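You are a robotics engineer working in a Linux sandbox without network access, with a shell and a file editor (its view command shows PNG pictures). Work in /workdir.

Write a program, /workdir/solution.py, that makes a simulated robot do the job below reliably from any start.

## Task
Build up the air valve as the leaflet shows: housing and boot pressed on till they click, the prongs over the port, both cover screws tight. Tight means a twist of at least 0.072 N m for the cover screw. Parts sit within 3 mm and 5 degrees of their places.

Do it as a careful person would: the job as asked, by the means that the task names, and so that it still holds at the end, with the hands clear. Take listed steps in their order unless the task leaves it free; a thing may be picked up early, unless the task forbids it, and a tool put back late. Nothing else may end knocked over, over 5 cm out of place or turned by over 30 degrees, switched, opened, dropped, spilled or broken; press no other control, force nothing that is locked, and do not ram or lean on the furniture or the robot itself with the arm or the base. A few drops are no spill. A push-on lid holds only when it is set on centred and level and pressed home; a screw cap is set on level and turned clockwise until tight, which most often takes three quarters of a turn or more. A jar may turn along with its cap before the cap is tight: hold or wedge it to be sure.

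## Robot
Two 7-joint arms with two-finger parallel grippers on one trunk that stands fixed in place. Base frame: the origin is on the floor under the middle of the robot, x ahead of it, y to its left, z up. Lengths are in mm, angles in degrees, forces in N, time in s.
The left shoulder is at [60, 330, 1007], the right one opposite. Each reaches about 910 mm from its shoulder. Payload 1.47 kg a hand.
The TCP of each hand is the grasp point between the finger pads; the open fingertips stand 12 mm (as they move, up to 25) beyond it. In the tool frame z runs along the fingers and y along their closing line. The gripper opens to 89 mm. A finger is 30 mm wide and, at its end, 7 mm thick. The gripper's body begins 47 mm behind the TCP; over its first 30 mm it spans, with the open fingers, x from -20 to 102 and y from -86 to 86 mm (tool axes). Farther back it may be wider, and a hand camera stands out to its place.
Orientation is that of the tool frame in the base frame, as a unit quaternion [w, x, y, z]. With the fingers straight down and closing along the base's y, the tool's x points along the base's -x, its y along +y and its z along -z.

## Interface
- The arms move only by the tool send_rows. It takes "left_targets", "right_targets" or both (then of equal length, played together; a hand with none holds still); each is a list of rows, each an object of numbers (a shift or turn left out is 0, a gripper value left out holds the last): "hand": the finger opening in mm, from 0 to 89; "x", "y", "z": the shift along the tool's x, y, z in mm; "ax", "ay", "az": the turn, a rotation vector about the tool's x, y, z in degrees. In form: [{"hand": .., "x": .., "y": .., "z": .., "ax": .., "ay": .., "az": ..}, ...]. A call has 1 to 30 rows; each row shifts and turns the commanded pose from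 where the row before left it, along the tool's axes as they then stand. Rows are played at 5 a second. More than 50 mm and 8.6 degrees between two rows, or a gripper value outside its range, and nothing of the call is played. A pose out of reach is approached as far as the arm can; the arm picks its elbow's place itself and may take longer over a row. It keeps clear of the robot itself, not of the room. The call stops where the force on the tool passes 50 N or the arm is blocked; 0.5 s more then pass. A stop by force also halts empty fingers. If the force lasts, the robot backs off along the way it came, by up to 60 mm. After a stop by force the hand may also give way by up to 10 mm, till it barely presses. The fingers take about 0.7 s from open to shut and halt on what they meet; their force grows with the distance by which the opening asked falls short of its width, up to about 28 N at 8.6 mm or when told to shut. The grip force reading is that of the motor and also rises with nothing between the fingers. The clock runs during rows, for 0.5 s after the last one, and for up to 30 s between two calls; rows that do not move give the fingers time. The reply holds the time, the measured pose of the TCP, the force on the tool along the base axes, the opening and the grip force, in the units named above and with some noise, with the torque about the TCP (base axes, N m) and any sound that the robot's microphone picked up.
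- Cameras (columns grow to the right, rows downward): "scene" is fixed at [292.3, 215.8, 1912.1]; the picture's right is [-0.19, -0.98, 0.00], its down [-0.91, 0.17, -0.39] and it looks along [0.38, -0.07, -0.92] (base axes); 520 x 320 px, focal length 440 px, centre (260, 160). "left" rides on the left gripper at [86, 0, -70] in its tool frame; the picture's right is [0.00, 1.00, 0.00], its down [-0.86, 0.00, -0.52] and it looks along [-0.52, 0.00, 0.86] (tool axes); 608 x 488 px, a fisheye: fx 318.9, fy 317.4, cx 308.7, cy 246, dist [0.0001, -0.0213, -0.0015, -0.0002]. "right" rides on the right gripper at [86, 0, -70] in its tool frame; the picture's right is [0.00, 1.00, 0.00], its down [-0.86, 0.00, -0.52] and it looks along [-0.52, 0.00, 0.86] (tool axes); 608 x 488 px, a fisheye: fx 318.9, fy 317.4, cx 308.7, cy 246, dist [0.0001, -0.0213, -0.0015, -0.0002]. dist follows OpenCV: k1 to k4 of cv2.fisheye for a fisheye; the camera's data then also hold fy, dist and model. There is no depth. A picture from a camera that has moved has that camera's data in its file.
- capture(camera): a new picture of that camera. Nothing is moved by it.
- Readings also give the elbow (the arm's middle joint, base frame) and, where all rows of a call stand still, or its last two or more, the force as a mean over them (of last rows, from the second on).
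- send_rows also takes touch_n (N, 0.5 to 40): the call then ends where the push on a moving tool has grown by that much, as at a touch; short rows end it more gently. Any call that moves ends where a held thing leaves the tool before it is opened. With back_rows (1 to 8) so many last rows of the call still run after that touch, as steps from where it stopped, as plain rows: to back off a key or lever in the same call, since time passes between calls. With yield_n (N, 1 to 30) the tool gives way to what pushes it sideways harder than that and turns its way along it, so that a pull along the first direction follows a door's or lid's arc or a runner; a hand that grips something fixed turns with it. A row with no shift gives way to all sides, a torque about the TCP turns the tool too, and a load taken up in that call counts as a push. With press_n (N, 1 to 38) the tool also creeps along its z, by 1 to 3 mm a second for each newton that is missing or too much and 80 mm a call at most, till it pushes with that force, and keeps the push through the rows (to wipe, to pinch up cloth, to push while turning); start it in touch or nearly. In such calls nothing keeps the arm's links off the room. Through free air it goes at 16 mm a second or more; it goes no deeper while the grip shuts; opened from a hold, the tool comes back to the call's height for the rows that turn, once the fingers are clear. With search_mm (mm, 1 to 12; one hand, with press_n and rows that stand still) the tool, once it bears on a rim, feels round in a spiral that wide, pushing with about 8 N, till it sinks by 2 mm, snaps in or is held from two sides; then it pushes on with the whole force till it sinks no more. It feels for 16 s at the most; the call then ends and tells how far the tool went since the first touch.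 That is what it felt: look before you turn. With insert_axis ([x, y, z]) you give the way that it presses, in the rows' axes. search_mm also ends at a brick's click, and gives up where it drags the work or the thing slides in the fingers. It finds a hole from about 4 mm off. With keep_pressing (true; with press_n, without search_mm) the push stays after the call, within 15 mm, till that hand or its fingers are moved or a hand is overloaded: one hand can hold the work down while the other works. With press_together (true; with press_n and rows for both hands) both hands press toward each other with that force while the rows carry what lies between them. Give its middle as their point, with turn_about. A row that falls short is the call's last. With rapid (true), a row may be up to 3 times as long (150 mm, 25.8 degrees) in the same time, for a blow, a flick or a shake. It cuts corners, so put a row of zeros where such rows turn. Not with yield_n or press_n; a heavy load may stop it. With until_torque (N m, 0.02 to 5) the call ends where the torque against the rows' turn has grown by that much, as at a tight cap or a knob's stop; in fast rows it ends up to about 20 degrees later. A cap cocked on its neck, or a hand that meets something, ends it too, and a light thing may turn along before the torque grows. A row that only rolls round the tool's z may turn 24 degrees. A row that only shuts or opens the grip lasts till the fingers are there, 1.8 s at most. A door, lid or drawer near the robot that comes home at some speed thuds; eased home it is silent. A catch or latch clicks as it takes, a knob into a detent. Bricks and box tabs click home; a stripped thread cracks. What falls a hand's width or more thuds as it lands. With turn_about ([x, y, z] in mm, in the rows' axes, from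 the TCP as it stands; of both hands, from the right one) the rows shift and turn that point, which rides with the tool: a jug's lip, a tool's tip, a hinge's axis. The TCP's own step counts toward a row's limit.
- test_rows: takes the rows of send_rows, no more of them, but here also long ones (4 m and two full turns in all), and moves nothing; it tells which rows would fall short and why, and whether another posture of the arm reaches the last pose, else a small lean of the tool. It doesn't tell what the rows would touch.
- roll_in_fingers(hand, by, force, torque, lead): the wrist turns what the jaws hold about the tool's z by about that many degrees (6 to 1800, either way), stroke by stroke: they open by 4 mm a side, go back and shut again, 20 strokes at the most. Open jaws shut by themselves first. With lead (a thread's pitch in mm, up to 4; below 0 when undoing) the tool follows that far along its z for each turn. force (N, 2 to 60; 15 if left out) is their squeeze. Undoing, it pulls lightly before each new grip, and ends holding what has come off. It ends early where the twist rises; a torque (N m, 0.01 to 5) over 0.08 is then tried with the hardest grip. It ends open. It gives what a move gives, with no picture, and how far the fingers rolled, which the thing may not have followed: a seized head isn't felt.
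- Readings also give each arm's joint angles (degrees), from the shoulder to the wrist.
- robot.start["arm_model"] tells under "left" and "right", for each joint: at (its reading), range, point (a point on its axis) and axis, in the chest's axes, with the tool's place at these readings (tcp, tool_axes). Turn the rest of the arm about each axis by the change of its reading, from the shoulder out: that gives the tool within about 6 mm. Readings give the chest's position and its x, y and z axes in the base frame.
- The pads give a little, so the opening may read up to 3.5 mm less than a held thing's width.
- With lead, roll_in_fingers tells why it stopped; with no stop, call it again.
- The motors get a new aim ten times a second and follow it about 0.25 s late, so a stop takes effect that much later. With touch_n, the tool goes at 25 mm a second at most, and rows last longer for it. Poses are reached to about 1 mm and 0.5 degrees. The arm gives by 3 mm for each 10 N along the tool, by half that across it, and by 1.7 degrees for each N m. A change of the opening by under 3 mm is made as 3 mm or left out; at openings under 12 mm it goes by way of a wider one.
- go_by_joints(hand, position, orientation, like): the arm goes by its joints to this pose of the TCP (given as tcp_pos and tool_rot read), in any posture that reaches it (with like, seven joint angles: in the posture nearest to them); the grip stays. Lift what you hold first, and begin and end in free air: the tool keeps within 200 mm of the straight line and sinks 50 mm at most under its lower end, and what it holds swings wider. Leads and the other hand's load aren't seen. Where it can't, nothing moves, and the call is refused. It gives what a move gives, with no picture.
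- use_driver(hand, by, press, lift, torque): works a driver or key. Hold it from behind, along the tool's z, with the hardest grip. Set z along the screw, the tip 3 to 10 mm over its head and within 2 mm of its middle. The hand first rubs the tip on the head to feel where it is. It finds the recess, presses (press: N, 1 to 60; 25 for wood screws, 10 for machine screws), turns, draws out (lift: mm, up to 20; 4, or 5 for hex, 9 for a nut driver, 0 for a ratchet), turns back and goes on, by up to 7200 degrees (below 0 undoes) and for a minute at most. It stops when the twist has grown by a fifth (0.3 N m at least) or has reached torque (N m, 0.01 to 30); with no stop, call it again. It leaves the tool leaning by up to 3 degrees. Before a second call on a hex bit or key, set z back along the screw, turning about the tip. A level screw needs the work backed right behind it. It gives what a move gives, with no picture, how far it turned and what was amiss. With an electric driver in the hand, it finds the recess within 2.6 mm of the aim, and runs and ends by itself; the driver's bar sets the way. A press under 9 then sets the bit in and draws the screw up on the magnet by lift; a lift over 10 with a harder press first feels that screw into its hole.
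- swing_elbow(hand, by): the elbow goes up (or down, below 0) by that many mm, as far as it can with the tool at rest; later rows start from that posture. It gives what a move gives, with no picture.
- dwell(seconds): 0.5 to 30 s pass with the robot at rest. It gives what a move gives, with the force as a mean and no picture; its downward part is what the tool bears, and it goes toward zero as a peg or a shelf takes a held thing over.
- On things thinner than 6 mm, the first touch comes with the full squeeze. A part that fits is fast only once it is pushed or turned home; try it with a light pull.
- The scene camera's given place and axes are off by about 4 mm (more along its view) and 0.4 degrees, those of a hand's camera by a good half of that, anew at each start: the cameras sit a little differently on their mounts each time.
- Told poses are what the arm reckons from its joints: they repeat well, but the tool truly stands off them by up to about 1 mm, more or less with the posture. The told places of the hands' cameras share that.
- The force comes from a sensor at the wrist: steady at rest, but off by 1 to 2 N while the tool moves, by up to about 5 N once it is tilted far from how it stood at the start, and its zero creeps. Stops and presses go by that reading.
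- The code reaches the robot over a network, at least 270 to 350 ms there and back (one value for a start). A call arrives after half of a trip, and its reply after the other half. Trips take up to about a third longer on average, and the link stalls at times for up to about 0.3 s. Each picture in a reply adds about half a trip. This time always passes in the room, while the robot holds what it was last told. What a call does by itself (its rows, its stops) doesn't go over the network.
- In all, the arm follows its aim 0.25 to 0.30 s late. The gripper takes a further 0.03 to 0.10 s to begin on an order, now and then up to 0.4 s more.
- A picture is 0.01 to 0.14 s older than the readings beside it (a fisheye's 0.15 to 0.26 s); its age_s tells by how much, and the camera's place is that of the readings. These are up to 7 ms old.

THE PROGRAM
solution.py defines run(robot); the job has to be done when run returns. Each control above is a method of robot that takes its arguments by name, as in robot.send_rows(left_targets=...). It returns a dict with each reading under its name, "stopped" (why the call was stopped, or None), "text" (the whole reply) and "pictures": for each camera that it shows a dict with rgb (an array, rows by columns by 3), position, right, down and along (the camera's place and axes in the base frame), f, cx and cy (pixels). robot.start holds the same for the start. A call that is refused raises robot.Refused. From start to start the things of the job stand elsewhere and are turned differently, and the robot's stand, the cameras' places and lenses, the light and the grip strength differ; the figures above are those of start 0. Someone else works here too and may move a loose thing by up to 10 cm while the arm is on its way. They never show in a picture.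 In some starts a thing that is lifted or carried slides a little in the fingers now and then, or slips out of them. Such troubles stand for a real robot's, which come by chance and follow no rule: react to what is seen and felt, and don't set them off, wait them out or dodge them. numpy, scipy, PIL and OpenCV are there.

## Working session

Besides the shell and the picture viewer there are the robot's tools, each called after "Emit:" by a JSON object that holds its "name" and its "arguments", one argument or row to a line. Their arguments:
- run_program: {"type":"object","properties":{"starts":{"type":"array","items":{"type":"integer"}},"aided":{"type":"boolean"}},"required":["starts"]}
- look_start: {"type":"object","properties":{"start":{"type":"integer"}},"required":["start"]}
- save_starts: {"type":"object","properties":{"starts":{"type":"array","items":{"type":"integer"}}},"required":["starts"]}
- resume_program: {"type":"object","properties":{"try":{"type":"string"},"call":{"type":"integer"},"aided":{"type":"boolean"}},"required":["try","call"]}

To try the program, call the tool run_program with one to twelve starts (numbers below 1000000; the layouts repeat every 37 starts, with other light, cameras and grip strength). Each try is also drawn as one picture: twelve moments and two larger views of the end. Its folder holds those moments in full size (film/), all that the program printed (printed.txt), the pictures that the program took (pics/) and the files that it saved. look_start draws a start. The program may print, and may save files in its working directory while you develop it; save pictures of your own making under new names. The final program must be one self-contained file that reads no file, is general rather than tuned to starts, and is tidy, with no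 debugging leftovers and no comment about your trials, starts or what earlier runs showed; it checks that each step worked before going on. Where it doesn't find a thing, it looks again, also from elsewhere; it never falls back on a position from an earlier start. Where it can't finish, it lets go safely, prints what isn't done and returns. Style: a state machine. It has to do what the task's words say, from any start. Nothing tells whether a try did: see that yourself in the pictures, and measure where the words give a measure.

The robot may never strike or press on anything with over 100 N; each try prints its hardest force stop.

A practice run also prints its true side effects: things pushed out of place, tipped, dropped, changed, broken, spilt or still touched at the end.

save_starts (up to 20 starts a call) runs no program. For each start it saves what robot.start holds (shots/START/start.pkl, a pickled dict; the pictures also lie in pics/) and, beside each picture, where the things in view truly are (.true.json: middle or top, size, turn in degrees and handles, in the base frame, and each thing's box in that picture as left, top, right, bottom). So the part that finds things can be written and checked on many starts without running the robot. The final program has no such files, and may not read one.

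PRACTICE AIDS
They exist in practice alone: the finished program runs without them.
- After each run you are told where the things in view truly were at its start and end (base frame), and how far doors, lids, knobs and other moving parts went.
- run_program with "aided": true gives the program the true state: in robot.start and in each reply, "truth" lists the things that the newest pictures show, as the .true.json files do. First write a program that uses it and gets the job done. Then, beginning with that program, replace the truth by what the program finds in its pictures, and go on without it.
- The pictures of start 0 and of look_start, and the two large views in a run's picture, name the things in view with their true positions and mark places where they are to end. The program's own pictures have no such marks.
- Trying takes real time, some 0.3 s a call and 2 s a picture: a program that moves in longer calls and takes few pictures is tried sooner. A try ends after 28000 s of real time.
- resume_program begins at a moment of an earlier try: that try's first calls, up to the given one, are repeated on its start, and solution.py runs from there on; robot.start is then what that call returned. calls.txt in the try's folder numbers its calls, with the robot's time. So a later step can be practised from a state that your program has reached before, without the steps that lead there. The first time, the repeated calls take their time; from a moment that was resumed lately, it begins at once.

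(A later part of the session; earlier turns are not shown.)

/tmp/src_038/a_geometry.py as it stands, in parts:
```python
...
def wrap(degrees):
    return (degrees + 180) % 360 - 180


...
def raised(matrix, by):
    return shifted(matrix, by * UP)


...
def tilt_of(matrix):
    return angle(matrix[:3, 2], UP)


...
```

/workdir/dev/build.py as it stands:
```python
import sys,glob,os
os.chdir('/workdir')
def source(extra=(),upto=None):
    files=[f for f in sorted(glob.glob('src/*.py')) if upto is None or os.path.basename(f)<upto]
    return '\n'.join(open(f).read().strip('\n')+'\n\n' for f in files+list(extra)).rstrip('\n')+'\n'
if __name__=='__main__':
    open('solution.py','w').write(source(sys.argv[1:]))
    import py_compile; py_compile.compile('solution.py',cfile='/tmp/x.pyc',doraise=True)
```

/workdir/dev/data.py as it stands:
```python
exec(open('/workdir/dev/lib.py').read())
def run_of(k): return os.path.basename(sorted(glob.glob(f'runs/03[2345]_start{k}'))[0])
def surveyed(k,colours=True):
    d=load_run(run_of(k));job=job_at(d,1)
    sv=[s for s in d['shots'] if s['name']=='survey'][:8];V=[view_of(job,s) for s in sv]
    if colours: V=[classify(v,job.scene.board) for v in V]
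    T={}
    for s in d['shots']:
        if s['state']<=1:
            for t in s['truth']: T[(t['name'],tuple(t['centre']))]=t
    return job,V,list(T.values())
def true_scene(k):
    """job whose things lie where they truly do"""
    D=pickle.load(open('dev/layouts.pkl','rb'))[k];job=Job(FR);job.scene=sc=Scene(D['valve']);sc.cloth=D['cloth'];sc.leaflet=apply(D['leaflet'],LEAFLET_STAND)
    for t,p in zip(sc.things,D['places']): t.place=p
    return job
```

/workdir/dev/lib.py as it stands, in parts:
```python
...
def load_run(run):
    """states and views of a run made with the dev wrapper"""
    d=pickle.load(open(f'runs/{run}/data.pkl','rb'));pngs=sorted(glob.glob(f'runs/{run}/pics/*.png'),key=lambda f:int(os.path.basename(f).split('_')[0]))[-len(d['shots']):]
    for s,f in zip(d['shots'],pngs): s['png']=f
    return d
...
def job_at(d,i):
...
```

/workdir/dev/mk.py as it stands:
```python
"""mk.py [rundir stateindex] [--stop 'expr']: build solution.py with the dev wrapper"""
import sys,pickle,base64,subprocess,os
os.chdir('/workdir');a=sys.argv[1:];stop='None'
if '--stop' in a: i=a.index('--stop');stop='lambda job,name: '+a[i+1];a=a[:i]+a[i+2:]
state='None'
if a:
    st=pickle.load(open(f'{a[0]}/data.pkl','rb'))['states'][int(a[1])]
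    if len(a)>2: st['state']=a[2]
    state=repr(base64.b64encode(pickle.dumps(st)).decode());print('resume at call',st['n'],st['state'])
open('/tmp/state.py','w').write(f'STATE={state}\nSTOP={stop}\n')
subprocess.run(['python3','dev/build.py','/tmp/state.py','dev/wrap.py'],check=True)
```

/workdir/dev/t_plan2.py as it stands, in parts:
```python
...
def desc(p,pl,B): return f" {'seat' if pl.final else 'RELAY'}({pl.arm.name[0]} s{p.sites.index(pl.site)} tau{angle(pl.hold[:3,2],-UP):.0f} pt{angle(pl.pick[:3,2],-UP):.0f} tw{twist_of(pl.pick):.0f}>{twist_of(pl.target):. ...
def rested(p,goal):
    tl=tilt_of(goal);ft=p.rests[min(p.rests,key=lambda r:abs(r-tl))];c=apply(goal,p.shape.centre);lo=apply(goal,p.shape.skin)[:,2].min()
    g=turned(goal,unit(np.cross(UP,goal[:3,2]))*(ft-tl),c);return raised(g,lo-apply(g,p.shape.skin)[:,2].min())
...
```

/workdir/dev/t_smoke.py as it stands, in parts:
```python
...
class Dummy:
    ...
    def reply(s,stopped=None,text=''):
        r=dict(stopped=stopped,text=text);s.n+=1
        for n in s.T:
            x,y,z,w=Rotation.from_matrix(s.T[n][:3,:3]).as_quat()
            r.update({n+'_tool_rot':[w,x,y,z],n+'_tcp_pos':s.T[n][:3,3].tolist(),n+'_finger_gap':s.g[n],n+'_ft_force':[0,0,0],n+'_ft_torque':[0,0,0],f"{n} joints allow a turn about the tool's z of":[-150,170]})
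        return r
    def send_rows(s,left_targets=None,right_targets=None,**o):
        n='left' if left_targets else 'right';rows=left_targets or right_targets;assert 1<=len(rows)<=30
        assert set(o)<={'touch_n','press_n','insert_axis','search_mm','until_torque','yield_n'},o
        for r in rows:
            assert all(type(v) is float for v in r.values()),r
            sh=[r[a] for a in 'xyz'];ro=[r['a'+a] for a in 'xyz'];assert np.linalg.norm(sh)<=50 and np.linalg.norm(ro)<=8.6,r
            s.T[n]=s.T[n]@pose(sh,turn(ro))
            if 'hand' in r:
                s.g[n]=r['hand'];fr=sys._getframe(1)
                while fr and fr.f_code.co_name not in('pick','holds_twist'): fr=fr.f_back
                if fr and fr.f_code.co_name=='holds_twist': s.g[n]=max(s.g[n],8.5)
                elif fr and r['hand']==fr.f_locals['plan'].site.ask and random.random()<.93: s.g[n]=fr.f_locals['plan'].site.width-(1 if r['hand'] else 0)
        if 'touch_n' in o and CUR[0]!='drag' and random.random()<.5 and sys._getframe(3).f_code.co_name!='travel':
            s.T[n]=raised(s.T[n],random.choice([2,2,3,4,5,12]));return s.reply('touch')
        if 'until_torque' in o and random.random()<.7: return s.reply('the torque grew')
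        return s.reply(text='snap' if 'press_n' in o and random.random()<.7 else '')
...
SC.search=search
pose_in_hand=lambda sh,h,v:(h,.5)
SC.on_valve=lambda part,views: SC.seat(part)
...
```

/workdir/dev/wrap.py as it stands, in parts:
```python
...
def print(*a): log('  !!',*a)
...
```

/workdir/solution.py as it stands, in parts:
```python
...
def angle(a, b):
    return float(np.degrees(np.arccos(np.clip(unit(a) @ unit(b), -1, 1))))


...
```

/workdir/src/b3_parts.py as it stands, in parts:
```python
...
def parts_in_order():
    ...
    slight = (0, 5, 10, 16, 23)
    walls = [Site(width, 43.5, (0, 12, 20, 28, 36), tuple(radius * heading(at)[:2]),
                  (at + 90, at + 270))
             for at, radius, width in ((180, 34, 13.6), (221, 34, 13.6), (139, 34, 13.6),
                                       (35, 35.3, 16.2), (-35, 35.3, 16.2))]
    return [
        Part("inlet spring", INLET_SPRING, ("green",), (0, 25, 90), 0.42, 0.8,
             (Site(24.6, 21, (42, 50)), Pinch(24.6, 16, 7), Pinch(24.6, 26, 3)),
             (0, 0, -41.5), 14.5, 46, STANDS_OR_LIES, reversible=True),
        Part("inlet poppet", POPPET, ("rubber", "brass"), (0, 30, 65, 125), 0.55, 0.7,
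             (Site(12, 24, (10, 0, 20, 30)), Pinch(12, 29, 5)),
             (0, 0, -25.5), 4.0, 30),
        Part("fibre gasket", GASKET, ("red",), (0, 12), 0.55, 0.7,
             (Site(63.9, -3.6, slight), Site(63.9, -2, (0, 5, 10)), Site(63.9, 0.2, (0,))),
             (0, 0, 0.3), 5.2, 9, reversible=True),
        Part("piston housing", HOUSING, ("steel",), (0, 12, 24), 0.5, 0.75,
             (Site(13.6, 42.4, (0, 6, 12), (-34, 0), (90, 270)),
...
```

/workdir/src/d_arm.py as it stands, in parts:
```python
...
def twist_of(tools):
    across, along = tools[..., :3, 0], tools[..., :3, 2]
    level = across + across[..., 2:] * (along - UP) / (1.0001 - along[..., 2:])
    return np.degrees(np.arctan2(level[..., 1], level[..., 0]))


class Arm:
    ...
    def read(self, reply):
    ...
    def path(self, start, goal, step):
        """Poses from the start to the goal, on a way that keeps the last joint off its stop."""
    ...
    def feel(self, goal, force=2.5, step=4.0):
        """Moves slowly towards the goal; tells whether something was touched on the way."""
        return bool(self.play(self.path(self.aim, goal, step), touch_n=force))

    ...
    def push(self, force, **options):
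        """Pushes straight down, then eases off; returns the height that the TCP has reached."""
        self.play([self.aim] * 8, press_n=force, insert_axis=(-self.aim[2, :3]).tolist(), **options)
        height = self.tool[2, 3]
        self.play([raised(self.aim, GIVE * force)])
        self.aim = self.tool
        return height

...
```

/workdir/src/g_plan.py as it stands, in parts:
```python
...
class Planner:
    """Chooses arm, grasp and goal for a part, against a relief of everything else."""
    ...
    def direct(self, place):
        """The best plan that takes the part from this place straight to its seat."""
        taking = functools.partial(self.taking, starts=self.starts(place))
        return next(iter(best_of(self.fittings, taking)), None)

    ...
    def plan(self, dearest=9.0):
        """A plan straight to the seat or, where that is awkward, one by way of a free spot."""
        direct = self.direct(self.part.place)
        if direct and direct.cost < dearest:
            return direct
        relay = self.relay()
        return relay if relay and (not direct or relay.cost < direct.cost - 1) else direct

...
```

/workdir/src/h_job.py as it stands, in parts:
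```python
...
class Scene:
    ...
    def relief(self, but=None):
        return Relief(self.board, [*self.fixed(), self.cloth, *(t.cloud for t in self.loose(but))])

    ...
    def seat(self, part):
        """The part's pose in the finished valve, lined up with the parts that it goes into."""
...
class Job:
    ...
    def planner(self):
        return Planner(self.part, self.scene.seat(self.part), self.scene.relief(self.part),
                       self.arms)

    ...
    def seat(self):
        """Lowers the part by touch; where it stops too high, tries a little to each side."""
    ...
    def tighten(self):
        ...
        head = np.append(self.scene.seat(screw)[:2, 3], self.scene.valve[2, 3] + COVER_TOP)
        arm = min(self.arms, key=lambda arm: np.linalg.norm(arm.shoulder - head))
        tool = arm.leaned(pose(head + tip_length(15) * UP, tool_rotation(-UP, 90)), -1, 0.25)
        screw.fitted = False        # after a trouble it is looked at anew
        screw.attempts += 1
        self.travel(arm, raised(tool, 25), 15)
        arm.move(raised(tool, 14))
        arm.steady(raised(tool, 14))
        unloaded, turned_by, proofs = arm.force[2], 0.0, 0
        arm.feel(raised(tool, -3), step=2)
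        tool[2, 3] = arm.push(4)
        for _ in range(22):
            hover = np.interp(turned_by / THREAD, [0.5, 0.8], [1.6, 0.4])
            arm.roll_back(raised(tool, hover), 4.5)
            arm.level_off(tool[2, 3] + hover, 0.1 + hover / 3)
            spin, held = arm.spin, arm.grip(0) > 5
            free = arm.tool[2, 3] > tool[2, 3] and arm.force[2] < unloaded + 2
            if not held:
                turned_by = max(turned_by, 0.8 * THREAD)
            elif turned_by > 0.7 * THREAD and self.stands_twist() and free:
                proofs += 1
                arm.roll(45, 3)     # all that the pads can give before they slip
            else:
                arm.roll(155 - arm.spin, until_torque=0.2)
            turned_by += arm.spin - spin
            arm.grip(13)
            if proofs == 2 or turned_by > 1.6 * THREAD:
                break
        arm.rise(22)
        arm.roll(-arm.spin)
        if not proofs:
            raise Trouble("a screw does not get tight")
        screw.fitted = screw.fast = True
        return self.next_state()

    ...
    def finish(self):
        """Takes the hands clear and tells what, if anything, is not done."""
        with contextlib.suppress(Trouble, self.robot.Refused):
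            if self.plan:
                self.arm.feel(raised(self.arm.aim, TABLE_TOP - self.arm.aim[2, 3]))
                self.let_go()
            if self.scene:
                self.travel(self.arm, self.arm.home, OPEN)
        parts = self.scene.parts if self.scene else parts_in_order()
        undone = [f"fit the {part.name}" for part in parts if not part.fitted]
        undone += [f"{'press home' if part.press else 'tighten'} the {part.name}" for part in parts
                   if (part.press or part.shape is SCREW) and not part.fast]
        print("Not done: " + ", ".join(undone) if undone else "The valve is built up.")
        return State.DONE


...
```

```bash
cd /workdir; cat > /tmp/e1.py <<'E'
import sys; sys.path.insert(0,'dev'); from ed import *
sub('h_job','''        unloaded, turned_by, proofs = arm.force[2], 0.0, 0
        arm.feel(raised(tool, -3), step=2)
        tool[2, 3] = arm.push(4)
''','''        unloaded, turned_by, proofs, misses = arm.force[2], 0.0, 0, 0
        arm.feel(raised(tool, -3), step=2)
        tool[2, 3] = arm.push(max(4, unloaded + 3))
''')
sub('h_job','''                turned_by = max(turned_by, 0.8 * THREAD)
''','''                turned_by, misses = max(turned_by, 0.8 * THREAD), misses + 1
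''')
sub('h_job','if proofs == 2 or turned_by','if proofs == 2 or misses == 5 or turned_by')
p='/workdir/dev/t_smoke.py'
sub(p,'''f"{n} joints allow a turn about the tool's z of":[-150,170]''','''n+'_joint angles':[0,0,0,0,0,0,(1 if n=='left' else -1)*float(wrap(twist_of(s.T[n])+(25 if n=='left' else -25)))]''')
sub(p,"np.linalg.norm(ro)<=8.6,r","(np.linalg.norm(ro)<=8.6 or (np.linalg.norm(ro)<=24 and np.linalg.norm(sh)+np.linalg.norm(ro[:2])<1e-6)),r")
s=open(p).read().replace("'holds_twist'","'tighten'").replace("r['hand']==fr.f_locals['plan'].site.ask and","r['hand']<fr.f_locals['plan'].site.width and").replace("(1 if r['hand'] else 0)","(1 if fr.f_locals['plan'].site.ask else 0)").replace("lambda sh,h,v:","lambda sh,h,v,*a:");open(p,'w').write(s)
E
python3 /tmp/e1.py; python3 dev/build.py; export OMP_NUM_THREADS=1; (time python3 dev/t_smoke.py 27 2>&1 | tail -c 2500) > /tmp/smoke.txt 2>&1 & (ONLY="inlet spring" timeout 500 python3 dev/t_plan2.py $(seq 0 36) > /tmp/p1.txt 2>&1); wait; cat /tmp/smoke.txt; cut -c1-230 /tmp/p1.txt
```

```text
.9]), 81, 83); locate screw (array([83.3, 68.4,  1.9]), 81, 83); pick screw (array([83.3, 68.4,  1.9]), 81, 83); put_down screw (array([83.3, 68.4,  1.9]), 81, 83); locate spring ; pick spring ; aim spring ; seat spring ; verify spring ; locate poppet ; pick poppet ; PICK: the fingers met something on the way to the inlet poppet
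recover poppet ; locate poppet ; pick poppet ; aim poppet ; seat poppet ; verify poppet ; locate gasket ; pick gasket ; PICK: the fingers met something on the way to the fibre gasket
recover gasket ; locate gasket ; pick gasket ; aim gasket ; seat gasket ; verify gasket ; locate housing ; pick housing ; aim housing ; seat housing ; verify housing ; press housing ; verify housing ; locate spring ; pick spring ; put_down spring ; locate spring ; pick spring ; aim spring ; seat spring ; verify spring ; locate piston ; pick piston ; aim piston ; seat piston ; verify piston ; locate buffer ; pick buffer ; PICK: the fingers met something on the way to the rubber buffer
recover buffer ; locate buffer ; pick buffer ; aim buffer ; seat buffer ; verify buffer ; locate ring ; pick ring ; aim ring ; seat ring ; verify ring ; locate cover ; pick cover ; aim cover ; seat cover ; verify cover ; locate screw (array([ 130.1, -221.3,   -9.9]), 81, -31); pick screw (array([ 130.1, -221.3,   -9.9]), 81, -31); PICK: the fingers did not close well on the cover screw
recover screw (array([ 130.1, -221.3,   -9.9]), 81, -31); locate screw (array([ 130.1, -221.3,   -9.9]), 81, -31); pick screw (array([ 130.1, -221.3,   -9.9]), 81, -31); put_down screw (array([ 130.1, -221.3,   -9.9]), 81, -31); locate screw (array([-151.1,   57.4,  -10.1]), 81, 110); pick screw (array([-151.1,   57.4,  -10.1]), 81, 110); aim screw (array([-151.1,   57.4,  -10.1]), 81, 110); seat screw (array([-151.1,   57.4,  -10.1]), 81, 110); verify screw (array([  7.5,  47.5, 140.8]), 0, -148); locate screw (array([-142.4,   24.6,  -10.1]), 81, -130); pick screw (array([-142.4,   24.6,  -10.1]), 81, -130); aim screw (array([-142.4,   24.6,  -10.1]), 81, -130); seat screw (array([-142.4,   24.6,  -10.1]), 81, -130); verify screw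 (array([  7.4, -46.5, 138.8]), 0, -111); tighten screw (array([  7.2,  46.5, 144.3]), 0, 0); tighten screw (array([  7.4, -46.5, 144.3]), 0, 0); locate plunger ; pick plunger ; aim plunger ; seat plunger ; verify plunger ; locate boot ; pick boot ; aim boot ; seat boot ; verify boot ; press boot ; verify boot ; finish None ; The valve is built up.
586 calls 132 s

real	2m14.411s
user	2m2.963s
sys	0m9.201s
0 B695,129 spring t0 b0 [-72 207] seat(l s0 tau42 pt42 tw60>-105 o10 c9.3) 50s
1 B646,79 spring t91 b178 [145 271] RELAY(l s2 tau50 pt45 tw5>-79 o10 c18.4 ->t14 [-153  -81]) seat(l s0 tau42 pt42 tw-90>-105 o10 c9.2) 61s
3 B645,80 spring t0 b0 [113 377] seat(l s0 tau42 pt42 tw110>55 o10 c9.5) 22s
4 B645,-20 spring t0 b0 [-14 387] seat(l s0 tau42 pt42 tw60>-125 o10 c9.3) 24s
5 B595,130 spring t0 b0 [-90 210] seat(l s0 tau42 pt42 tw40>35 o10 c8.9) 0s
7 B595,30 spring t0 b0 [145 191] seat(l s0 tau42 pt42 tw-90>-105 o10 c10.4) 22s
8 B545,-20 spring t0 b0 [-67 383] seat(l s0 tau42 pt42 tw40>-105 o10 c9.0) 37s
9 B645,-70 spring t0 b0 [-95 181] seat(r s0 tau42 pt42 tw130>105 o10 c9.4) 63s
10 B595,31 spring t0 b0 [ 31 323] seat(l s0 tau42 pt42 tw50>-100 o10 c9.1) 29s
11 B595,-70 spring t0 b0 [131 152] RELAY(l s1 tau0 pt0 tw-0>-40 o10 c10.2 ->t0 [-154   72]) seat(r s0 tau42 pt42 tw90>90 o10 c9.0) 70s
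12 B595,30 spring t0 b0 [148 256] RELAY(l s1 tau0 pt0 tw-60>-40 o10 c5.4 ->t0 [-154  -48]) seat(r s0 tau42 pt42 tw100>-50 o10 c4.2) 16s
13 B595,-20 spring t0 b0 [ 34 384] seat(l s0 tau42 pt42 tw60>-115 o10 c9.2) 25s
14 B695,81 spring t0 b0 [-59 379] seat(l s0 tau42 pt42 tw70>-115 o10 c9.3) 25s
15 B695,130 spring t89 b-178 [-114  101] RELAY(r s2 tau40 pt52 tw11>100 o10 c12.0 ->t0 [-155 -131]) seat(l s0 tau50 pt50 tw80>-55 o10 c7.0) 20s
```

```bash
cd /workdir; for f in runs/038_start*/log.txt runs/037_start*/log.txt; do echo -n "$(basename $(dirname $f)) "; awk '/^#/{s=($2=="SEAT"||$2=="VERIFY")&&$3=="inlet"&&$4=="spring"} s&&/lowered/{printf "%s ", $NF} s&&/^   at/{printf "AT%s | ", substr($0,6,30)}' $f; echo; done | cut -c1-260; grep -n "inlet spring" -A2 /tmp/src_038/b3_parts.py
```

```text
038_start37 19.7] 20.6] 20.6] 21.2] 19.7] 21.5] 11.7] AT [ -1.    1.5 -39.9] tilt 1.2  | 
038_start38 16.4] AT [  0.6   1.8 -42.7] tilt 2.9  | 
038_start41 8.9] AT [ -1.7   0.4 -42.5] tilt 3.5  | 
038_start42 9.4] AT [ -1.1   0.8 -43.3] tilt 1.8  | 
038_start46 ] AT [ -0.4  -0.1 -42. ] tilt 0.8  | 
038_start51 16.9] AT [ -0.9   1.4 -41.9] tilt 2.6  | 
038_start53 9.2] AT [ -1.6   0.  -43.3] tilt 2.3  | 
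038_start57 9.9] AT [  1.6  -2.1 -41.7] tilt 4.5  | 
038_start62 17.4] AT [ -1.2   1.4 -32.9] tilt 19.8 | AT [ -0.2   1.9 -31.2] tilt 20.0 | AT [  2.1   2.3 -27.9] tilt 24.8 | 
038_start64 10.3] AT [ -1.5   0.5 -41.8] tilt 2.6  | 
038_start67 10.4] AT [ -2.2   2.1 -42.5] tilt 5.4  | 
038_start69 10.3] AT [ -1.5   0.  -42. ] tilt 2.7  | 
037_start12 AT [ -0.9   1.8 -42.5] tilt 4.0  | 
037_start13 AT [ -1.4   0.  -41.9] tilt 3.0  | 
037_start3 AT [ -2.2  -0.2 -43.5] tilt 2.8  | 
037_start35 AT [ -2.3   0.1 -42.8] tilt 4.4  | 
110:        Part("inlet spring", INLET_SPRING, ("green",), (0, 25, 90), 0.42, 0.8,
111-             (Site(24.6, 21, (42, 50)), Pinch(24.6, 16, 7)),
112-             (0, 0, -41.5), 18.0, 46, STANDS_OR_LIES, reversible=True),
```

```bash
cd /workdir; cat > /tmp/t1.py <<'E'
exec(open('/workdir/dev/t_plan2.py').read().split('if __name__')[0])
for k in (3,9,11,14,22,30):
  for lw in (14.5,15,15.5,16,18):
    job=true_scene(k);sc=job.scene;B=sc.board[:3,3];p=sc.parts[0];p.leeway=lw
    pl=Planner(p,sc.seat(p),sc.relief(p),job.arms).direct(p.place)
    print(k,lw,pl and desc(p,pl,B))
E
OMP_NUM_THREADS=1 python3 /tmp/t1.py
```

```text
3 14.5  seat(l s0 tau42 pt42 tw110>55 o10 c9.5)
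3 15  seat(l s0 tau42 pt42 tw110>-145 o10 c4.7)
3 15.5  seat(l s0 tau42 pt42 tw110>60 o10 c4.5)
3 16  seat(l s0 tau42 pt42 tw110>55 o10 c4.5)
3 18  seat(l s0 tau42 pt42 tw110>55 o10 c4.5)
9 14.5  seat(r s0 tau42 pt42 tw130>105 o10 c9.4)
9 15  seat(r s0 tau42 pt42 tw130>-55 o10 c4.5)
9 15.5  seat(r s0 tau42 pt42 tw130>-55 o10 c4.5)
9 16  seat(l s0 tau42 pt42 tw50>-135 o10 c4.4)
9 18  seat(r s0 tau42 pt42 tw130>105 o10 c4.4)
11 14.5  seat(r s0 tau42 pt42 tw90>-50 o10 c11.5)
11 15  seat(r s0 tau42 pt42 tw90>-50 o10 c6.5)
11 15.5  seat(r s0 tau42 pt42 tw90>-50 o10 c6.5)
11 16  seat(r s0 tau42 pt42 tw90>-50 o10 c6.5)
11 18  seat(r s0 tau42 pt42 tw90>-50 o10 c6.5)
14 14.5  seat(l s0 tau42 pt42 tw70>-115 o10 c9.3)
14 15  seat(l s0 tau42 pt42 tw70>-135 o10 c4.4)
14 15.5  seat(l s0 tau42 pt42 tw70>-135 o10 c4.4)
14 16  seat(l s0 tau42 pt42 tw70>-115 o10 c4.3)
14 18  seat(l s0 tau42 pt42 tw70>-115 o10 c4.3)
22 14.5  seat(l s0 tau50 pt50 tw-70>35 o10 c6.3)
22 15  seat(l s0 tau42 pt42 tw110>-115 o10 c4.6)
22 15.5  seat(l s0 tau42 pt42 tw110>-115 o10 c4.6)
22 16  seat(l s0 tau42 pt42 tw110>-115 o10 c4.6)
22 18  seat(l s0 tau42 pt42 tw110>60 o10 c4.6)
30 14.5 None
30 15 None
30 15.5 None
30 16 None
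30 18 None
```

```bash
cd /workdir; cat src/f_search.py
```

```text
# ---------------------------------------------------------------------------- finding the parts

# Mean and spread of (log red/green, log blue/green, log brightness), relative to the table.
COLOURS = {"table": ((0, 0, 0), (0.025, 0.035, 0.5)),
           "board": ((0.03, -0.09, 0.25), (0.03, 0.06, 0.5)),
           "steel": ((-0.095, 0.135, 0.45), (0.035, 0.045, 0.5)),
           "rubber": ((-0.1, 0.15, -0.5), (0.035, 0.05, 0.4)),
           "brown": ((0.02, 0.14, -0.6), (0.06, 0.05, 0.4)),
           "brass": ((0.08, -0.49, 0.1), (0.06, 0.12, 0.6)),
           "red": ((0.55, 0.02, -0.2), (0.17, 0.08, 0.7)),
           "green": ((-0.42, -0.07, -0.4), (0.13, 0.08, 0.7)),
           "blue": ((-0.5, 0.5, -0.3), (0.15, 0.15, 0.7))}
GREYS = {"steel", "rubber", "brown"}        # light and shade turn these into one another


def classify(view, board):
    """Gives the view, for every colour, the chance that each pixel has it."""
    red, green, blue = np.moveaxis(np.log(view.image + 2), 2, 0)
    features = np.dstack([red - green, blue - green, (red + green + blue) / 3])
    wood = lattice(span(*BENCH[:2], 9), span(*BENCH[2:], 9), [-6])
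    on_board = (abs(wood[:, :2]) < [105, 360]).all(1)
    pixels = view.project(apply(board, wood))
    samples = view.sample(features, pixels[None])[0] - np.outer(on_board, COLOURS["board"][0])
    shown = view.shows(pixels)
    samples = samples[shown] if shown.any() else samples
    miss = np.linalg.norm((samples - np.median(samples, axis=0))[:, :2], axis=1)
    features -= np.median(samples[miss <= np.percentile(miss, 65)], axis=0)
    likelihood = {}
    for name, (mean, spread) in COLOURS.items():
        distance = np.square((features - np.float32(mean)) / np.float32(spread)).sum(2)
        likelihood[name] = (1 + distance / 6) ** -4.5 / float(np.prod(spread))
    total = sum(likelihood.values())
    view.colours = {name: value / total for name, value in likelihood.items()}
    view.brightness = features[..., 2].copy()
    view.yellowness = -features[..., 1] * (view.colours["table"] + view.colours["board"])
    border = apply(board, at_height(walk(rectangle(*BENCH), 10)[0], TABLE_TOP - BOARD_TOP))
    view.bench = cv2.fillPoly(np.zeros_like(view.open),
                              [np.round(view.project(border)).astype(np.int32)], 1) * view.open
    return view


def on_plane(view, image, xs, ys, z):
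    """The image laid on a level plane, and how much each cell of that counts."""
    points = lattice(xs, ys, [z]).reshape(len(xs), len(ys), 3)
    pixels, sight = view.project(points), view.camera[:3, 3] - points
    weight = 1e4 * sight[..., 2] ** 2 / np.sum(sight ** 2, -1) ** 2
    return view.sample(image, pixels), (weight * view.shows(pixels)).astype(np.float32)


def mosaic(views, images, xs, ys, z):
    """The mean of the images on a level plane."""
    layers = [on_plane(view, image, xs, ys, z) for view, image in zip(views, images)]
    values, weights = np.swapaxes(layers, 0, 1)
    return (values * weights).sum(0) / (weights.sum(0) + 1e-3)


def find_board(views):
    """The rough pose of the board, from its colour and the blue plate in its middle."""
    xs, ys = np.arange(300, 950, 4.0), np.arange(-650, 650, 4.0)
    wood = mosaic(views, [view.yellowness for view in views], xs, ys, BOARD_TOP) / 0.09
    plate = mosaic(views, [view.colours["blue"] for view in views], xs, ys, BOARD_TOP)
    cells = lattice(np.arange(-200, 201, 4.0), np.arange(-420, 421, 4.0), [0])
    best = (-np.inf, None)
    for yaw in range(-24, 25, 2):
        x, y, _ = abs(cells @ turn(yaw * UP)).T.reshape(3, 101, 211)
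        rim = np.maximum(x - 105, y - 360)
        outline = np.where(abs(rim) < 25, -np.clip(rim / 4, -1, 1), 0).astype(np.float32)
        middle = ((x < 52) & (y < 72)).astype(np.float32)
        outline[outline < 0] *= outline[outline > 0].sum() / -outline[outline < 0].sum()
        score = (cv2.filter2D(wood, -1, outline, borderType=cv2.BORDER_CONSTANT)
                 + cv2.filter2D(plate, -1, middle, borderType=cv2.BORDER_CONSTANT))
        i, j = np.unravel_index(score.argmax(), score.shape)
        if score[i, j] > best[0]:
            best = (score[i, j], pose([xs[i], ys[j], BOARD_TOP], turn(yaw * UP)))
    return best[1]


def find_leaflet(views, board):
    """The pose of the leaflet, from the step in brightness at its foot."""
    xs, ys = board[0, 3] + np.arange(60, 330, 3.0), board[1, 3] + np.arange(-600, 600, 3.0)
    light = mosaic(views, [np.clip(view.brightness, 0, 0.7) for view in views], xs, ys, TABLE_TOP)
    cells = lattice(np.arange(-120, 121, 3.0), np.arange(-240, 241, 3.0), [0])
    best = (-np.inf, None)
    for yaw in np.arange(-21, 22, 1.5):
        x, y, _ = (cells @ turn(yaw * UP)).T.reshape(3, 81, 161)
        foot = np.where(abs(y) < 210, np.sign(x), -1.0 * (x > 0)) * (abs(x) < 12) * (abs(y) < 240)
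        score = cv2.filter2D(light, -1, foot.astype(np.float32), borderType=cv2.BORDER_REPLICATE)
        i, j = np.unravel_index(score.argmax(), score.shape)
        if score[i, j] > best[0]:
            best = (score[i, j], pose([xs[i], ys[j], TABLE_TOP], turn(yaw * UP) @ LEAFLET_LEAN))
    return fit(LEAFLET, best[1], views, (2, 4, 0.1, 0.1, 0.1, 1), blurs=BLURS)[0]


def cover_up(view, mask, cloud):
    """Clears the pixels of the mask that the cloud of points covers."""
    if not len(cloud):
        return
    column, row = np.round(view.project(cloud)).astype(int).T
    inside = (column >= 0) & (column < mask.shape[1]) & (row >= 0) & (row < mask.shape[0])
    covered = np.zeros(mask.shape, np.uint8)
    covered[row[inside], column[inside]] = 1
    scale = view.focal[0] / np.linalg.norm(cloud.mean(0) - view.camera[:3, 3])
    mask[cv2.dilate(covered, disc(int(np.ceil(1.6 * scale)))) > 0] = 0


def colour_share(part, place, views, masks, others):
    """How much of the part's visible surface has its colours; masked pixels count little."""
    skin, shares, weights = apply(place, part.shape.skin[::3]), [0.0], [1.0]
    for view, mask in zip(views, masks):
        pixels = view.project(skin[view.unhidden(skin, [(part.shape, place), *others])])[None]
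        if pixels.size:
            shares.extend(sum(view.sample(view.colours[name], pixels)[0] for name in part.colours))
            weights.extend(0.15 + view.sample(mask, pixels)[0])
    return np.average(shares, weights=weights)


def resting_guesses(part, views, masks, relief, middle):
    """Poses of the part, at rest on the valve near the middle, that cover much of its colour."""
    skin = part.shape.skin[::1 + len(part.shape.skin) // 90]
    spots = middle + lattice(*[span(-60, 60, 5)] * 2, [0])
    yaws = [0] if part.shape.round else range(0, 360, 30)
    places = np.array([shifted(stance, spot) for spot in spots
                       for stance in stances(part.shape, part.tilts[:1 + 9 * part.shape.round],
                                             yaws, 45)])
    places[:, 2, 3] -= relief.clearance(places, skin, 0)
    points = (skin @ places[:, :3, :3].swapaxes(1, 2) + places[:, None, :3, 3]).astype(np.float32)
    share = sum(view.sample(view.colours[name] * mask, view.project(points)).mean(1)
                for view, mask in zip(views, masks) for name in part.colours) / len(views)
    centres, guesses = points.mean(1), []
    share[centres[:, 2] < BOARD_TOP + 80] = 0
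    while len(guesses) < 12 and share.max() > 0.3:
        guesses.append(places[share.argmax()])
        share[(np.linalg.norm(centres - centres[share.argmax()], axis=1) < 8)
              & (abs(places[:, :3, 2] @ guesses[-1][:3, 2]) > 0.95)] = 0
    return guesses


def stances(shape, tilts, yaws, step=None):
    """Poses of a shape with its centre over the origin and its lowest point at height 0."""
    found = []
    for tilt, yaw in itertools.product(tilts, yaws):
        apart = 360 if tilt % 180 == 0 else step or (15 if 60 < tilt < 100 else 30)
        for direction in range(0, 360, apart):
            rotation = turn(tilt * heading(direction)) @ turn(yaw * UP)
            x, y, _ = rotation @ shape.centre
            found.append(pose([-x, -y, -(shape.skin @ rotation[2]).min()], rotation))
    return found


@dataclass
class Sighting:
    place: np.ndarray
    fill: float                 # how much of the part's colour is in its silhouette; 1 is usual
    sharpness: float = 0.0      # how well its edges show; 1 is usual
    unsupported: float = 0.0    # how far it would hang in the air or sink into the bench

    @property
    def convincing(self):
        return (self.fill + max(self.sharpness - 1, 0) > 0.3 and self.sharpness > 0.6
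                and self.merit > 1.8)

    @property
    def merit(self):
        return (min(self.fill, 1.5) + 2 * min(self.sharpness, 1.5)
                - 0.2 * np.clip(self.unsupported - 1, 0, 5))


class Finder:
    """Looks for a part in some views, leaving out what is known to be something else."""

    def __init__(self, part, views, relief, clouds):
        self.part, self.shape, self.views, self.relief = part, part.shape, views, relief
        self.cell = max(0.7, self.shape.radius / 24)
        self.half = int((1.6 * self.shape.radius + 12) / self.cell)
        self.skin = self.shape.skin[::1 + len(self.shape.skin) // 5000]
        self.masks = [view.bench.copy() for view in views]
        for view, mask in zip(views, self.masks):
            for cloud in clouds:
                cover_up(view, mask, cloud)
        colours = set(part.colours) | (GREYS if GREYS & set(part.colours) else set())
        self.evidence = [mask * (sum(view.colours[name] for name in colours)
                                 / np.float32(0.5 * part.solidity) - 1)
                         for view, mask in zip(views, self.masks)]

    def spots(self, xs, ys, count):
        """The places where most of the part's colours are gathered."""
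        z = BOARD_TOP + min(self.shape.height / 2, 28) - 6
        size, share = 0.6 * min(self.shape.radius, 45), 1.0
        steps = np.arange(-24, 25) * (xs[1] - xs[0])
        distance = np.hypot(steps, steps[:, None])
        if self.shape.height < 0.3 * self.shape.radius:     # a flat ring
            distance = 3 * (distance - self.shape.profile[:, 0].mean())
        kernel = np.exp(-0.5 * (distance / size) ** 2)
        for name in self.part.colours:
            images = [view.colours[name] * mask for view, mask in zip(self.views, self.masks)]
            gathered = cv2.filter2D(mosaic(self.views, images, xs, ys, z), -1, kernel)
            share *= np.maximum(gathered / kernel.sum(), 0) ** (1 / len(self.part.colours))
        share *= self.relief.height(lattice(xs, ys, [0]), 4).reshape(share.shape) < BOARD_TOP + 22
        peaks = np.argwhere((share == ndimage.maximum_filter(share, 3)) & (share > 0.03))
        spots = []
        for i, j in sorted(peaks, key=lambda cell: -share[tuple(cell)]):
            spot = np.array([xs[i], ys[j], z])
            if all(np.linalg.norm((spot - other)[:2]) > max(10, size)
                   for other in spots + self.part.ruled_out):
                spots.append(spot)
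        return spots[:count]

    def best_views(self, point, count=4):
        """The indices of the views that show this place best."""
        near = point + np.vstack([np.eye(3), -np.eye(3)]) * min(self.shape.radius, 30)
        worth = []
        for view in self.views:
            sight = view.camera[:3, 3] - point
            worth.append(view.unhidden(near + 8 * UP, [(self.relief, np.eye(4))]).mean() ** 2
                         * sight[2] ** 2 / (sight @ sight) ** 2)
        return [i for i in np.argsort(worth)[::-1][:count] if worth[i] > 0.08 * max(worth)]

    def patches(self, spot, slide):
        """For each good view: the eye's offset, the evidence round the spot, and its weight."""
        steps = np.arange(-self.half - slide, self.half + slide + 1) * self.cell
        for i in self.best_views(spot):
            evidence, weight = on_plane(self.views[i], self.evidence[i], spot[0] + steps,
                                        spot[1] + steps, spot[2])
            yield self.views[i].camera[:3, 3] - spot, evidence * weight, weight.mean()

    def silhouette(self, place, spot, eye):
        points = apply(place, self.skin) - spot
        shadow = eye[:2] + (points[:, :2] - eye[:2]) * eye[2] / (eye[2] - points[:, 2:])
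        cells = np.clip(shadow / self.cell + self.half + 0.5, 0, 2 * self.half).astype(int)
        image = np.zeros((2 * self.half + 1,) * 2, np.float32)
        image[cells[:, 0], cells[:, 1]] = 1
        size = 2 * int(0.65 * self.shape.step / self.cell + 1) + 1
        return cv2.morphologyEx(image, cv2.MORPH_CLOSE, np.ones((size, size), np.uint8))

    def match(self, spot, poses, reach):
        """Shifts each pose by up to `reach`, to where its silhouette holds most of the colour."""
        slide = int(reach / self.cell)
        size = (fft.next_fast_len(2 * (self.half + slide) + 1, real=True),) * 2
        spectra = np.zeros((len(poses), size[0], size[0] // 2 + 1), np.complex64)
        usual = 1e-9
        for eye, evidence, weight in self.patches(spot, slide):
            silhouettes = np.array([self.silhouette(place, spot, eye) for place in poses])
            spectra += fft.rfft2(evidence, size) * fft.rfft2(silhouettes, size).conj()
            usual += silhouettes.sum() / len(poses) * weight
        scores = fft.irfft2(spectra, size)[:, :2 * slide + 1, :2 * slide + 1]
        found = []
        for score, place in zip(scores, poses):
            i, j = np.unravel_index(score.argmax(), score.shape)
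            shift = self.cell * np.array([i - slide, j - slide, 0])
            found.append(Sighting(shifted(place, shift), score[i, j] / usual))
        return sorted(found, key=lambda sighting: -sighting.fill)

    def fill(self, place):
        """The colour inside the silhouette, less the same colour just outside of it."""
        spot, total, usual = apply(place, self.shape.centre), 0.0, 1e-9
        for eye, evidence, weight in self.patches(spot, 0):
            inside = self.silhouette(place, spot, eye)
            near, far = (cv2.dilate(inside, disc(int(r / self.cell + 1))) for r in (1.5, 5))
            total += np.sum(evidence * inside - np.maximum(evidence, 0) * (far - near))
            usual += inside.sum() * weight
        return total / usual

    def refine(self, place, doubt=(4, 4, 1, 12, 12, 12)):
        """Fits the edges from this guess."""
        views = [self.views[i] for i in self.best_views(apply(place, self.shape.centre))]
        if not views:
            return Sighting(place, 0.0)
        place, support = fit(self.shape, place, views, doubt, [(self.relief, np.eye(4))])
        sharpness = borne_out(support) / self.part.sharpness
        above, below = (self.relief.clearance(place, self.skin, margin) for margin in (2, -2))
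        return Sighting(place, self.fill(place), sharpness, max(above, -below))

    def settle(self, sighting):
        """The part at rest on a level surface, if the pictures agree with that."""
        place, centre = sighting.place, apply(sighting.place, self.shape.centre)
        rest = min((*self.part.rests.values(), 0, 180), key=lambda tilt: abs(tilt - tilt_of(place)))
        if abs(rest - tilt_of(place)) > 20:
            return sighting
        place = turned(place, unit(np.cross(UP, place[:3, 2])) * (rest - tilt_of(place)), centre)
        lowest = apply(place, self.shape.skin)[:, 2].min()
        floor = min(self.floors(centre), key=lambda z: abs(z - lowest))
        settled = self.refine(raised(place, floor - lowest), (2, 2, 0.02, 0.05, 0.05, 6))
        return settled if settled.merit > sighting.merit - 0.25 else sighting

    def floors(self, spot):
        around = spot + lattice(*[span(-1, 1, 0.1) * self.shape.radius] * 2, [0])
        ground = self.relief.height(around)
        return [z for z in (TABLE_TOP, BOARD_TOP, RAIL_TOP)
                if (abs(ground - z) < 1.5).any()] or [BOARD_TOP]

    def examine(self, spot, tries=3):
        """The best explanation of a spot as this part."""
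        def ranked(at, tilts, yaws, reach):
            return self.match(at, [shifted(stance, [at[0], at[1], z]) for z in self.floors(at)
                                   for stance in stances(self.shape, tilts, yaws)], reach)

        yaws, reach = [0], 5 + 0.6 * self.shape.radius
        if not self.shape.round:
            first = ranked(spot, [0], range(0, 360, 8), reach)[0]
            if first.fill < -0.2:
                return first
            spot = np.append(apply(first.place, self.shape.centre)[:2], spot[2])
            yaws, reach = bearing(first.place[:3, 0]) + np.array([-6, 0, 6]), 12
        sightings, guesses = ranked(spot, self.part.tilts, yaws, reach), []
        if sightings[0].fill < 0.1:
            return sightings[0]
        for tilt in self.part.tilts:
            guesses.append(next(s for s in sightings if abs(tilt_of(s.place) - tilt) < 1))
        for sighting in sightings:
            if len(guesses) < len(self.part.tilts) + tries and all(
                    angle(sighting.place[:3, 2], guess.place[:3, 2]) > 11 for guess in guesses):
                guesses.append(sighting)
        refined = [self.refine(guess.place) for guess in guesses
                   if guess is guesses[0] or guess.fill > sightings[0].fill - 0.4]
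        return self.settle(max(refined, key=lambda sighting: sighting.merit))

    def search(self, xs, ys, wanted=1):
        """Sightings of the part in an area, the best first; the last one stands for none."""
        sightings = []
        for spot in self.spots(xs, ys, 5 + wanted):
            sightings.append(self.examine(spot, 1))
            if sum(s.fill > 0.6 and s.sharpness > 1.15 for s in sightings) >= wanted:
                break
        return [*sorted((s for s in sightings if s.merit > 0.8), key=lambda s: -s.merit),
                Sighting(None, 0.0)]
```

```bash
cd /workdir; python3 - <<'E'
import sys; sys.path.insert(0,'dev'); from ed import *
sub('b3_parts','(0, 0, -41.5), 14.5, 46','(0, 0, -41.5), 15.5, 46')
E
python3 dev/build.py; cat dev/lib.py | grep -n "def job_at" -A12; cat > /tmp/t2.py <<'E'
exec(open('/workdir/dev/t_plan2.py').read().split('if __name__')[0])
for run,i in (('038_start62',7),('038_start57',82)):
    d=load_run(run);job=job_at(d,i);sc=job.scene;p=job.part;t0=time.time();p.shunned.clear()
    print(run,d['states'][i]['state'],p.name,round(tilt_of(p.place)),p.place[:3,3]-sc.board[:3,3])
    for _ in range(4):
        pl=job.planner().plan();print('  ',pl and desc(p,pl,sc.board[:3,3]),round(time.time()-t0),flush=True)
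        if not pl or pl.final: break
        p.place=rested(p,pl.goal)
E
export OMP_NUM_THREADS=1; (timeout 280 python3 /tmp/t2.py > /tmp/p2.txt 2>&1 &  ONLY=gasket LIM=0 timeout 100 python3 dev/t_plan2.py 0 3 9 14 19 25 33 > /tmp/p1.txt 2>&1; ONLY=boot LIM=0 timeout 170 python3 dev/t_plan2.py 5 6 9 19 29 34 >> /tmp/p1.txt 2>&1; wait); cut -c1-250 /tmp/p1.txt /tmp/p2.txt
```

```text
93:def job_at(d,i):
94-    st=d['states'][i];job=Job(FR)
95-    for a,m in zip(job.arms,st['arms']): a.mount,a.zoom,a.aim=m;a.tool=a.aim
96-    job.arm=job.arms[st['arm']=='right']
97-    if st['scene']:
98-        sc=job.scene=Scene(st['scene']['valve']);sc.cloth=st['scene']['cloth']
99-        if st['scene'].get('leaflet') is not None: sc.leaflet=apply(st['scene']['leaflet'],LEAFLET_STAND)
100-        for t,x in zip(sc.things,st['scene']['things']): t.__dict__.update(x)
101-        job.part=sc.parts[st['scene']['part']] if st['scene'].get('part') is not None else sc.due()
102-    if st['plan']: job.plan=Plan(**dict(st['plan'],arm=job.arms[st['plan']['arm']=='right'],site=job.part.sites[st['plan']['site']] if isinstance(st['plan']['site'],int) else job.part.sites[0]))
103-    return job
104-def view_of(job,s):
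105-    a=job.arms[s['hand']=='right'];a.tool,a.gap=s['tool'],s['gap'];v=View(dict(s['pic'],rgb=cv2.imread(s['png'])[...,::-1].copy()),a);v.truth=s['truth'];return v
0 B695,129 gasket t0 b0 [-55 316] seat(l s0 tau0 pt0 tw10>-15 o10 c0.0) 0s
3 B645,80 gasket t0 b0 [-55 315] seat(l s0 tau0 pt0 tw10>-25 o10 c0.0) 0s
9 B645,-70 gasket t0 b0 [-55 315] seat(l s0 tau5 pt5 tw-10>-35 o10 c0.5) 0s
14 B695,81 gasket t0 b0 [-55 314] seat(l s0 tau0 pt0 tw10>-20 o10 c0.0) 0s
19 B545,-70 gasket t0 b0 [-55 315] seat(l s0 tau0 pt0 tw-10>-40 o10 c0.3) 0s
25 B695,-19 gasket t0 b0 [-55 314] seat(l s0 tau10 pt10 tw30>-30 o10 c0.9) 0s
33 B545,31 gasket t0 b0 [-55 314] seat(l s0 tau0 pt0 tw-0>-30 o10 c0.3) 0s
5 B595,130 boot t30 b-89 [  -5 -367] seat(r s0 tau10 pt20 tw-89>40 o10 c1.5) 1s
6 B545,-69 boot t26 b-91 [  42 -369] seat(r s0 tau0 pt26 tw-1>30 o10 c0.9) 1s
9 B645,-70 boot t24 b-92 [ -38 -373] seat(r s0 tau0 pt24 tw-72>25 o10 c0.9) 1s
19 B545,-70 boot t36 b-96 [ -65 -365] seat(r s0 tau5 pt31 tw-86>30 o10 c1.3) 1s
29 B644,30 boot t34 b-94 [ -27 -365] seat(r s0 tau5 pt29 tw-94>30 o10 c1.8) 1s
34 B645,-70 boot t25 b-90 [  23 -372] seat(r s0 tau0 pt25 tw-80>25 o10 c0.9) 1s
038_start62 pick inlet spring 20 [ 3.83  1.39 64.9 ]
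   None 2
038_start57 pick dust boot 180 [  10.76 -408.02    9.  ]
    RELAY(r s2 tau160 pt20 tw70>90 o10 c33.6 ->t125 [-154  -21]) 10
    RELAY(l s2 tau65 pt60 tw90>-90 o10 c10.0 ->t30 [-154  -35]) 31
    seat(l s0 tau0 pt0 tw-40>-34 o10 c0.8) 32
```

```bash
cd /workdir
rm -rf /tmp/src_043; cp -r src /tmp/src_043; python3 dev/mk.py; python3 -c "import ast;ast.parse(open('solution.py').read())"; tail -3 solution.py | cut -c1-100
```

```text
    try: J.run()
    except Exception: log(traceback.format_exc());raise
    finally: pickle.dump(dict(states=STATES,shots=J.robot.shots),open('data.pkl','wb'));log('END t',
```

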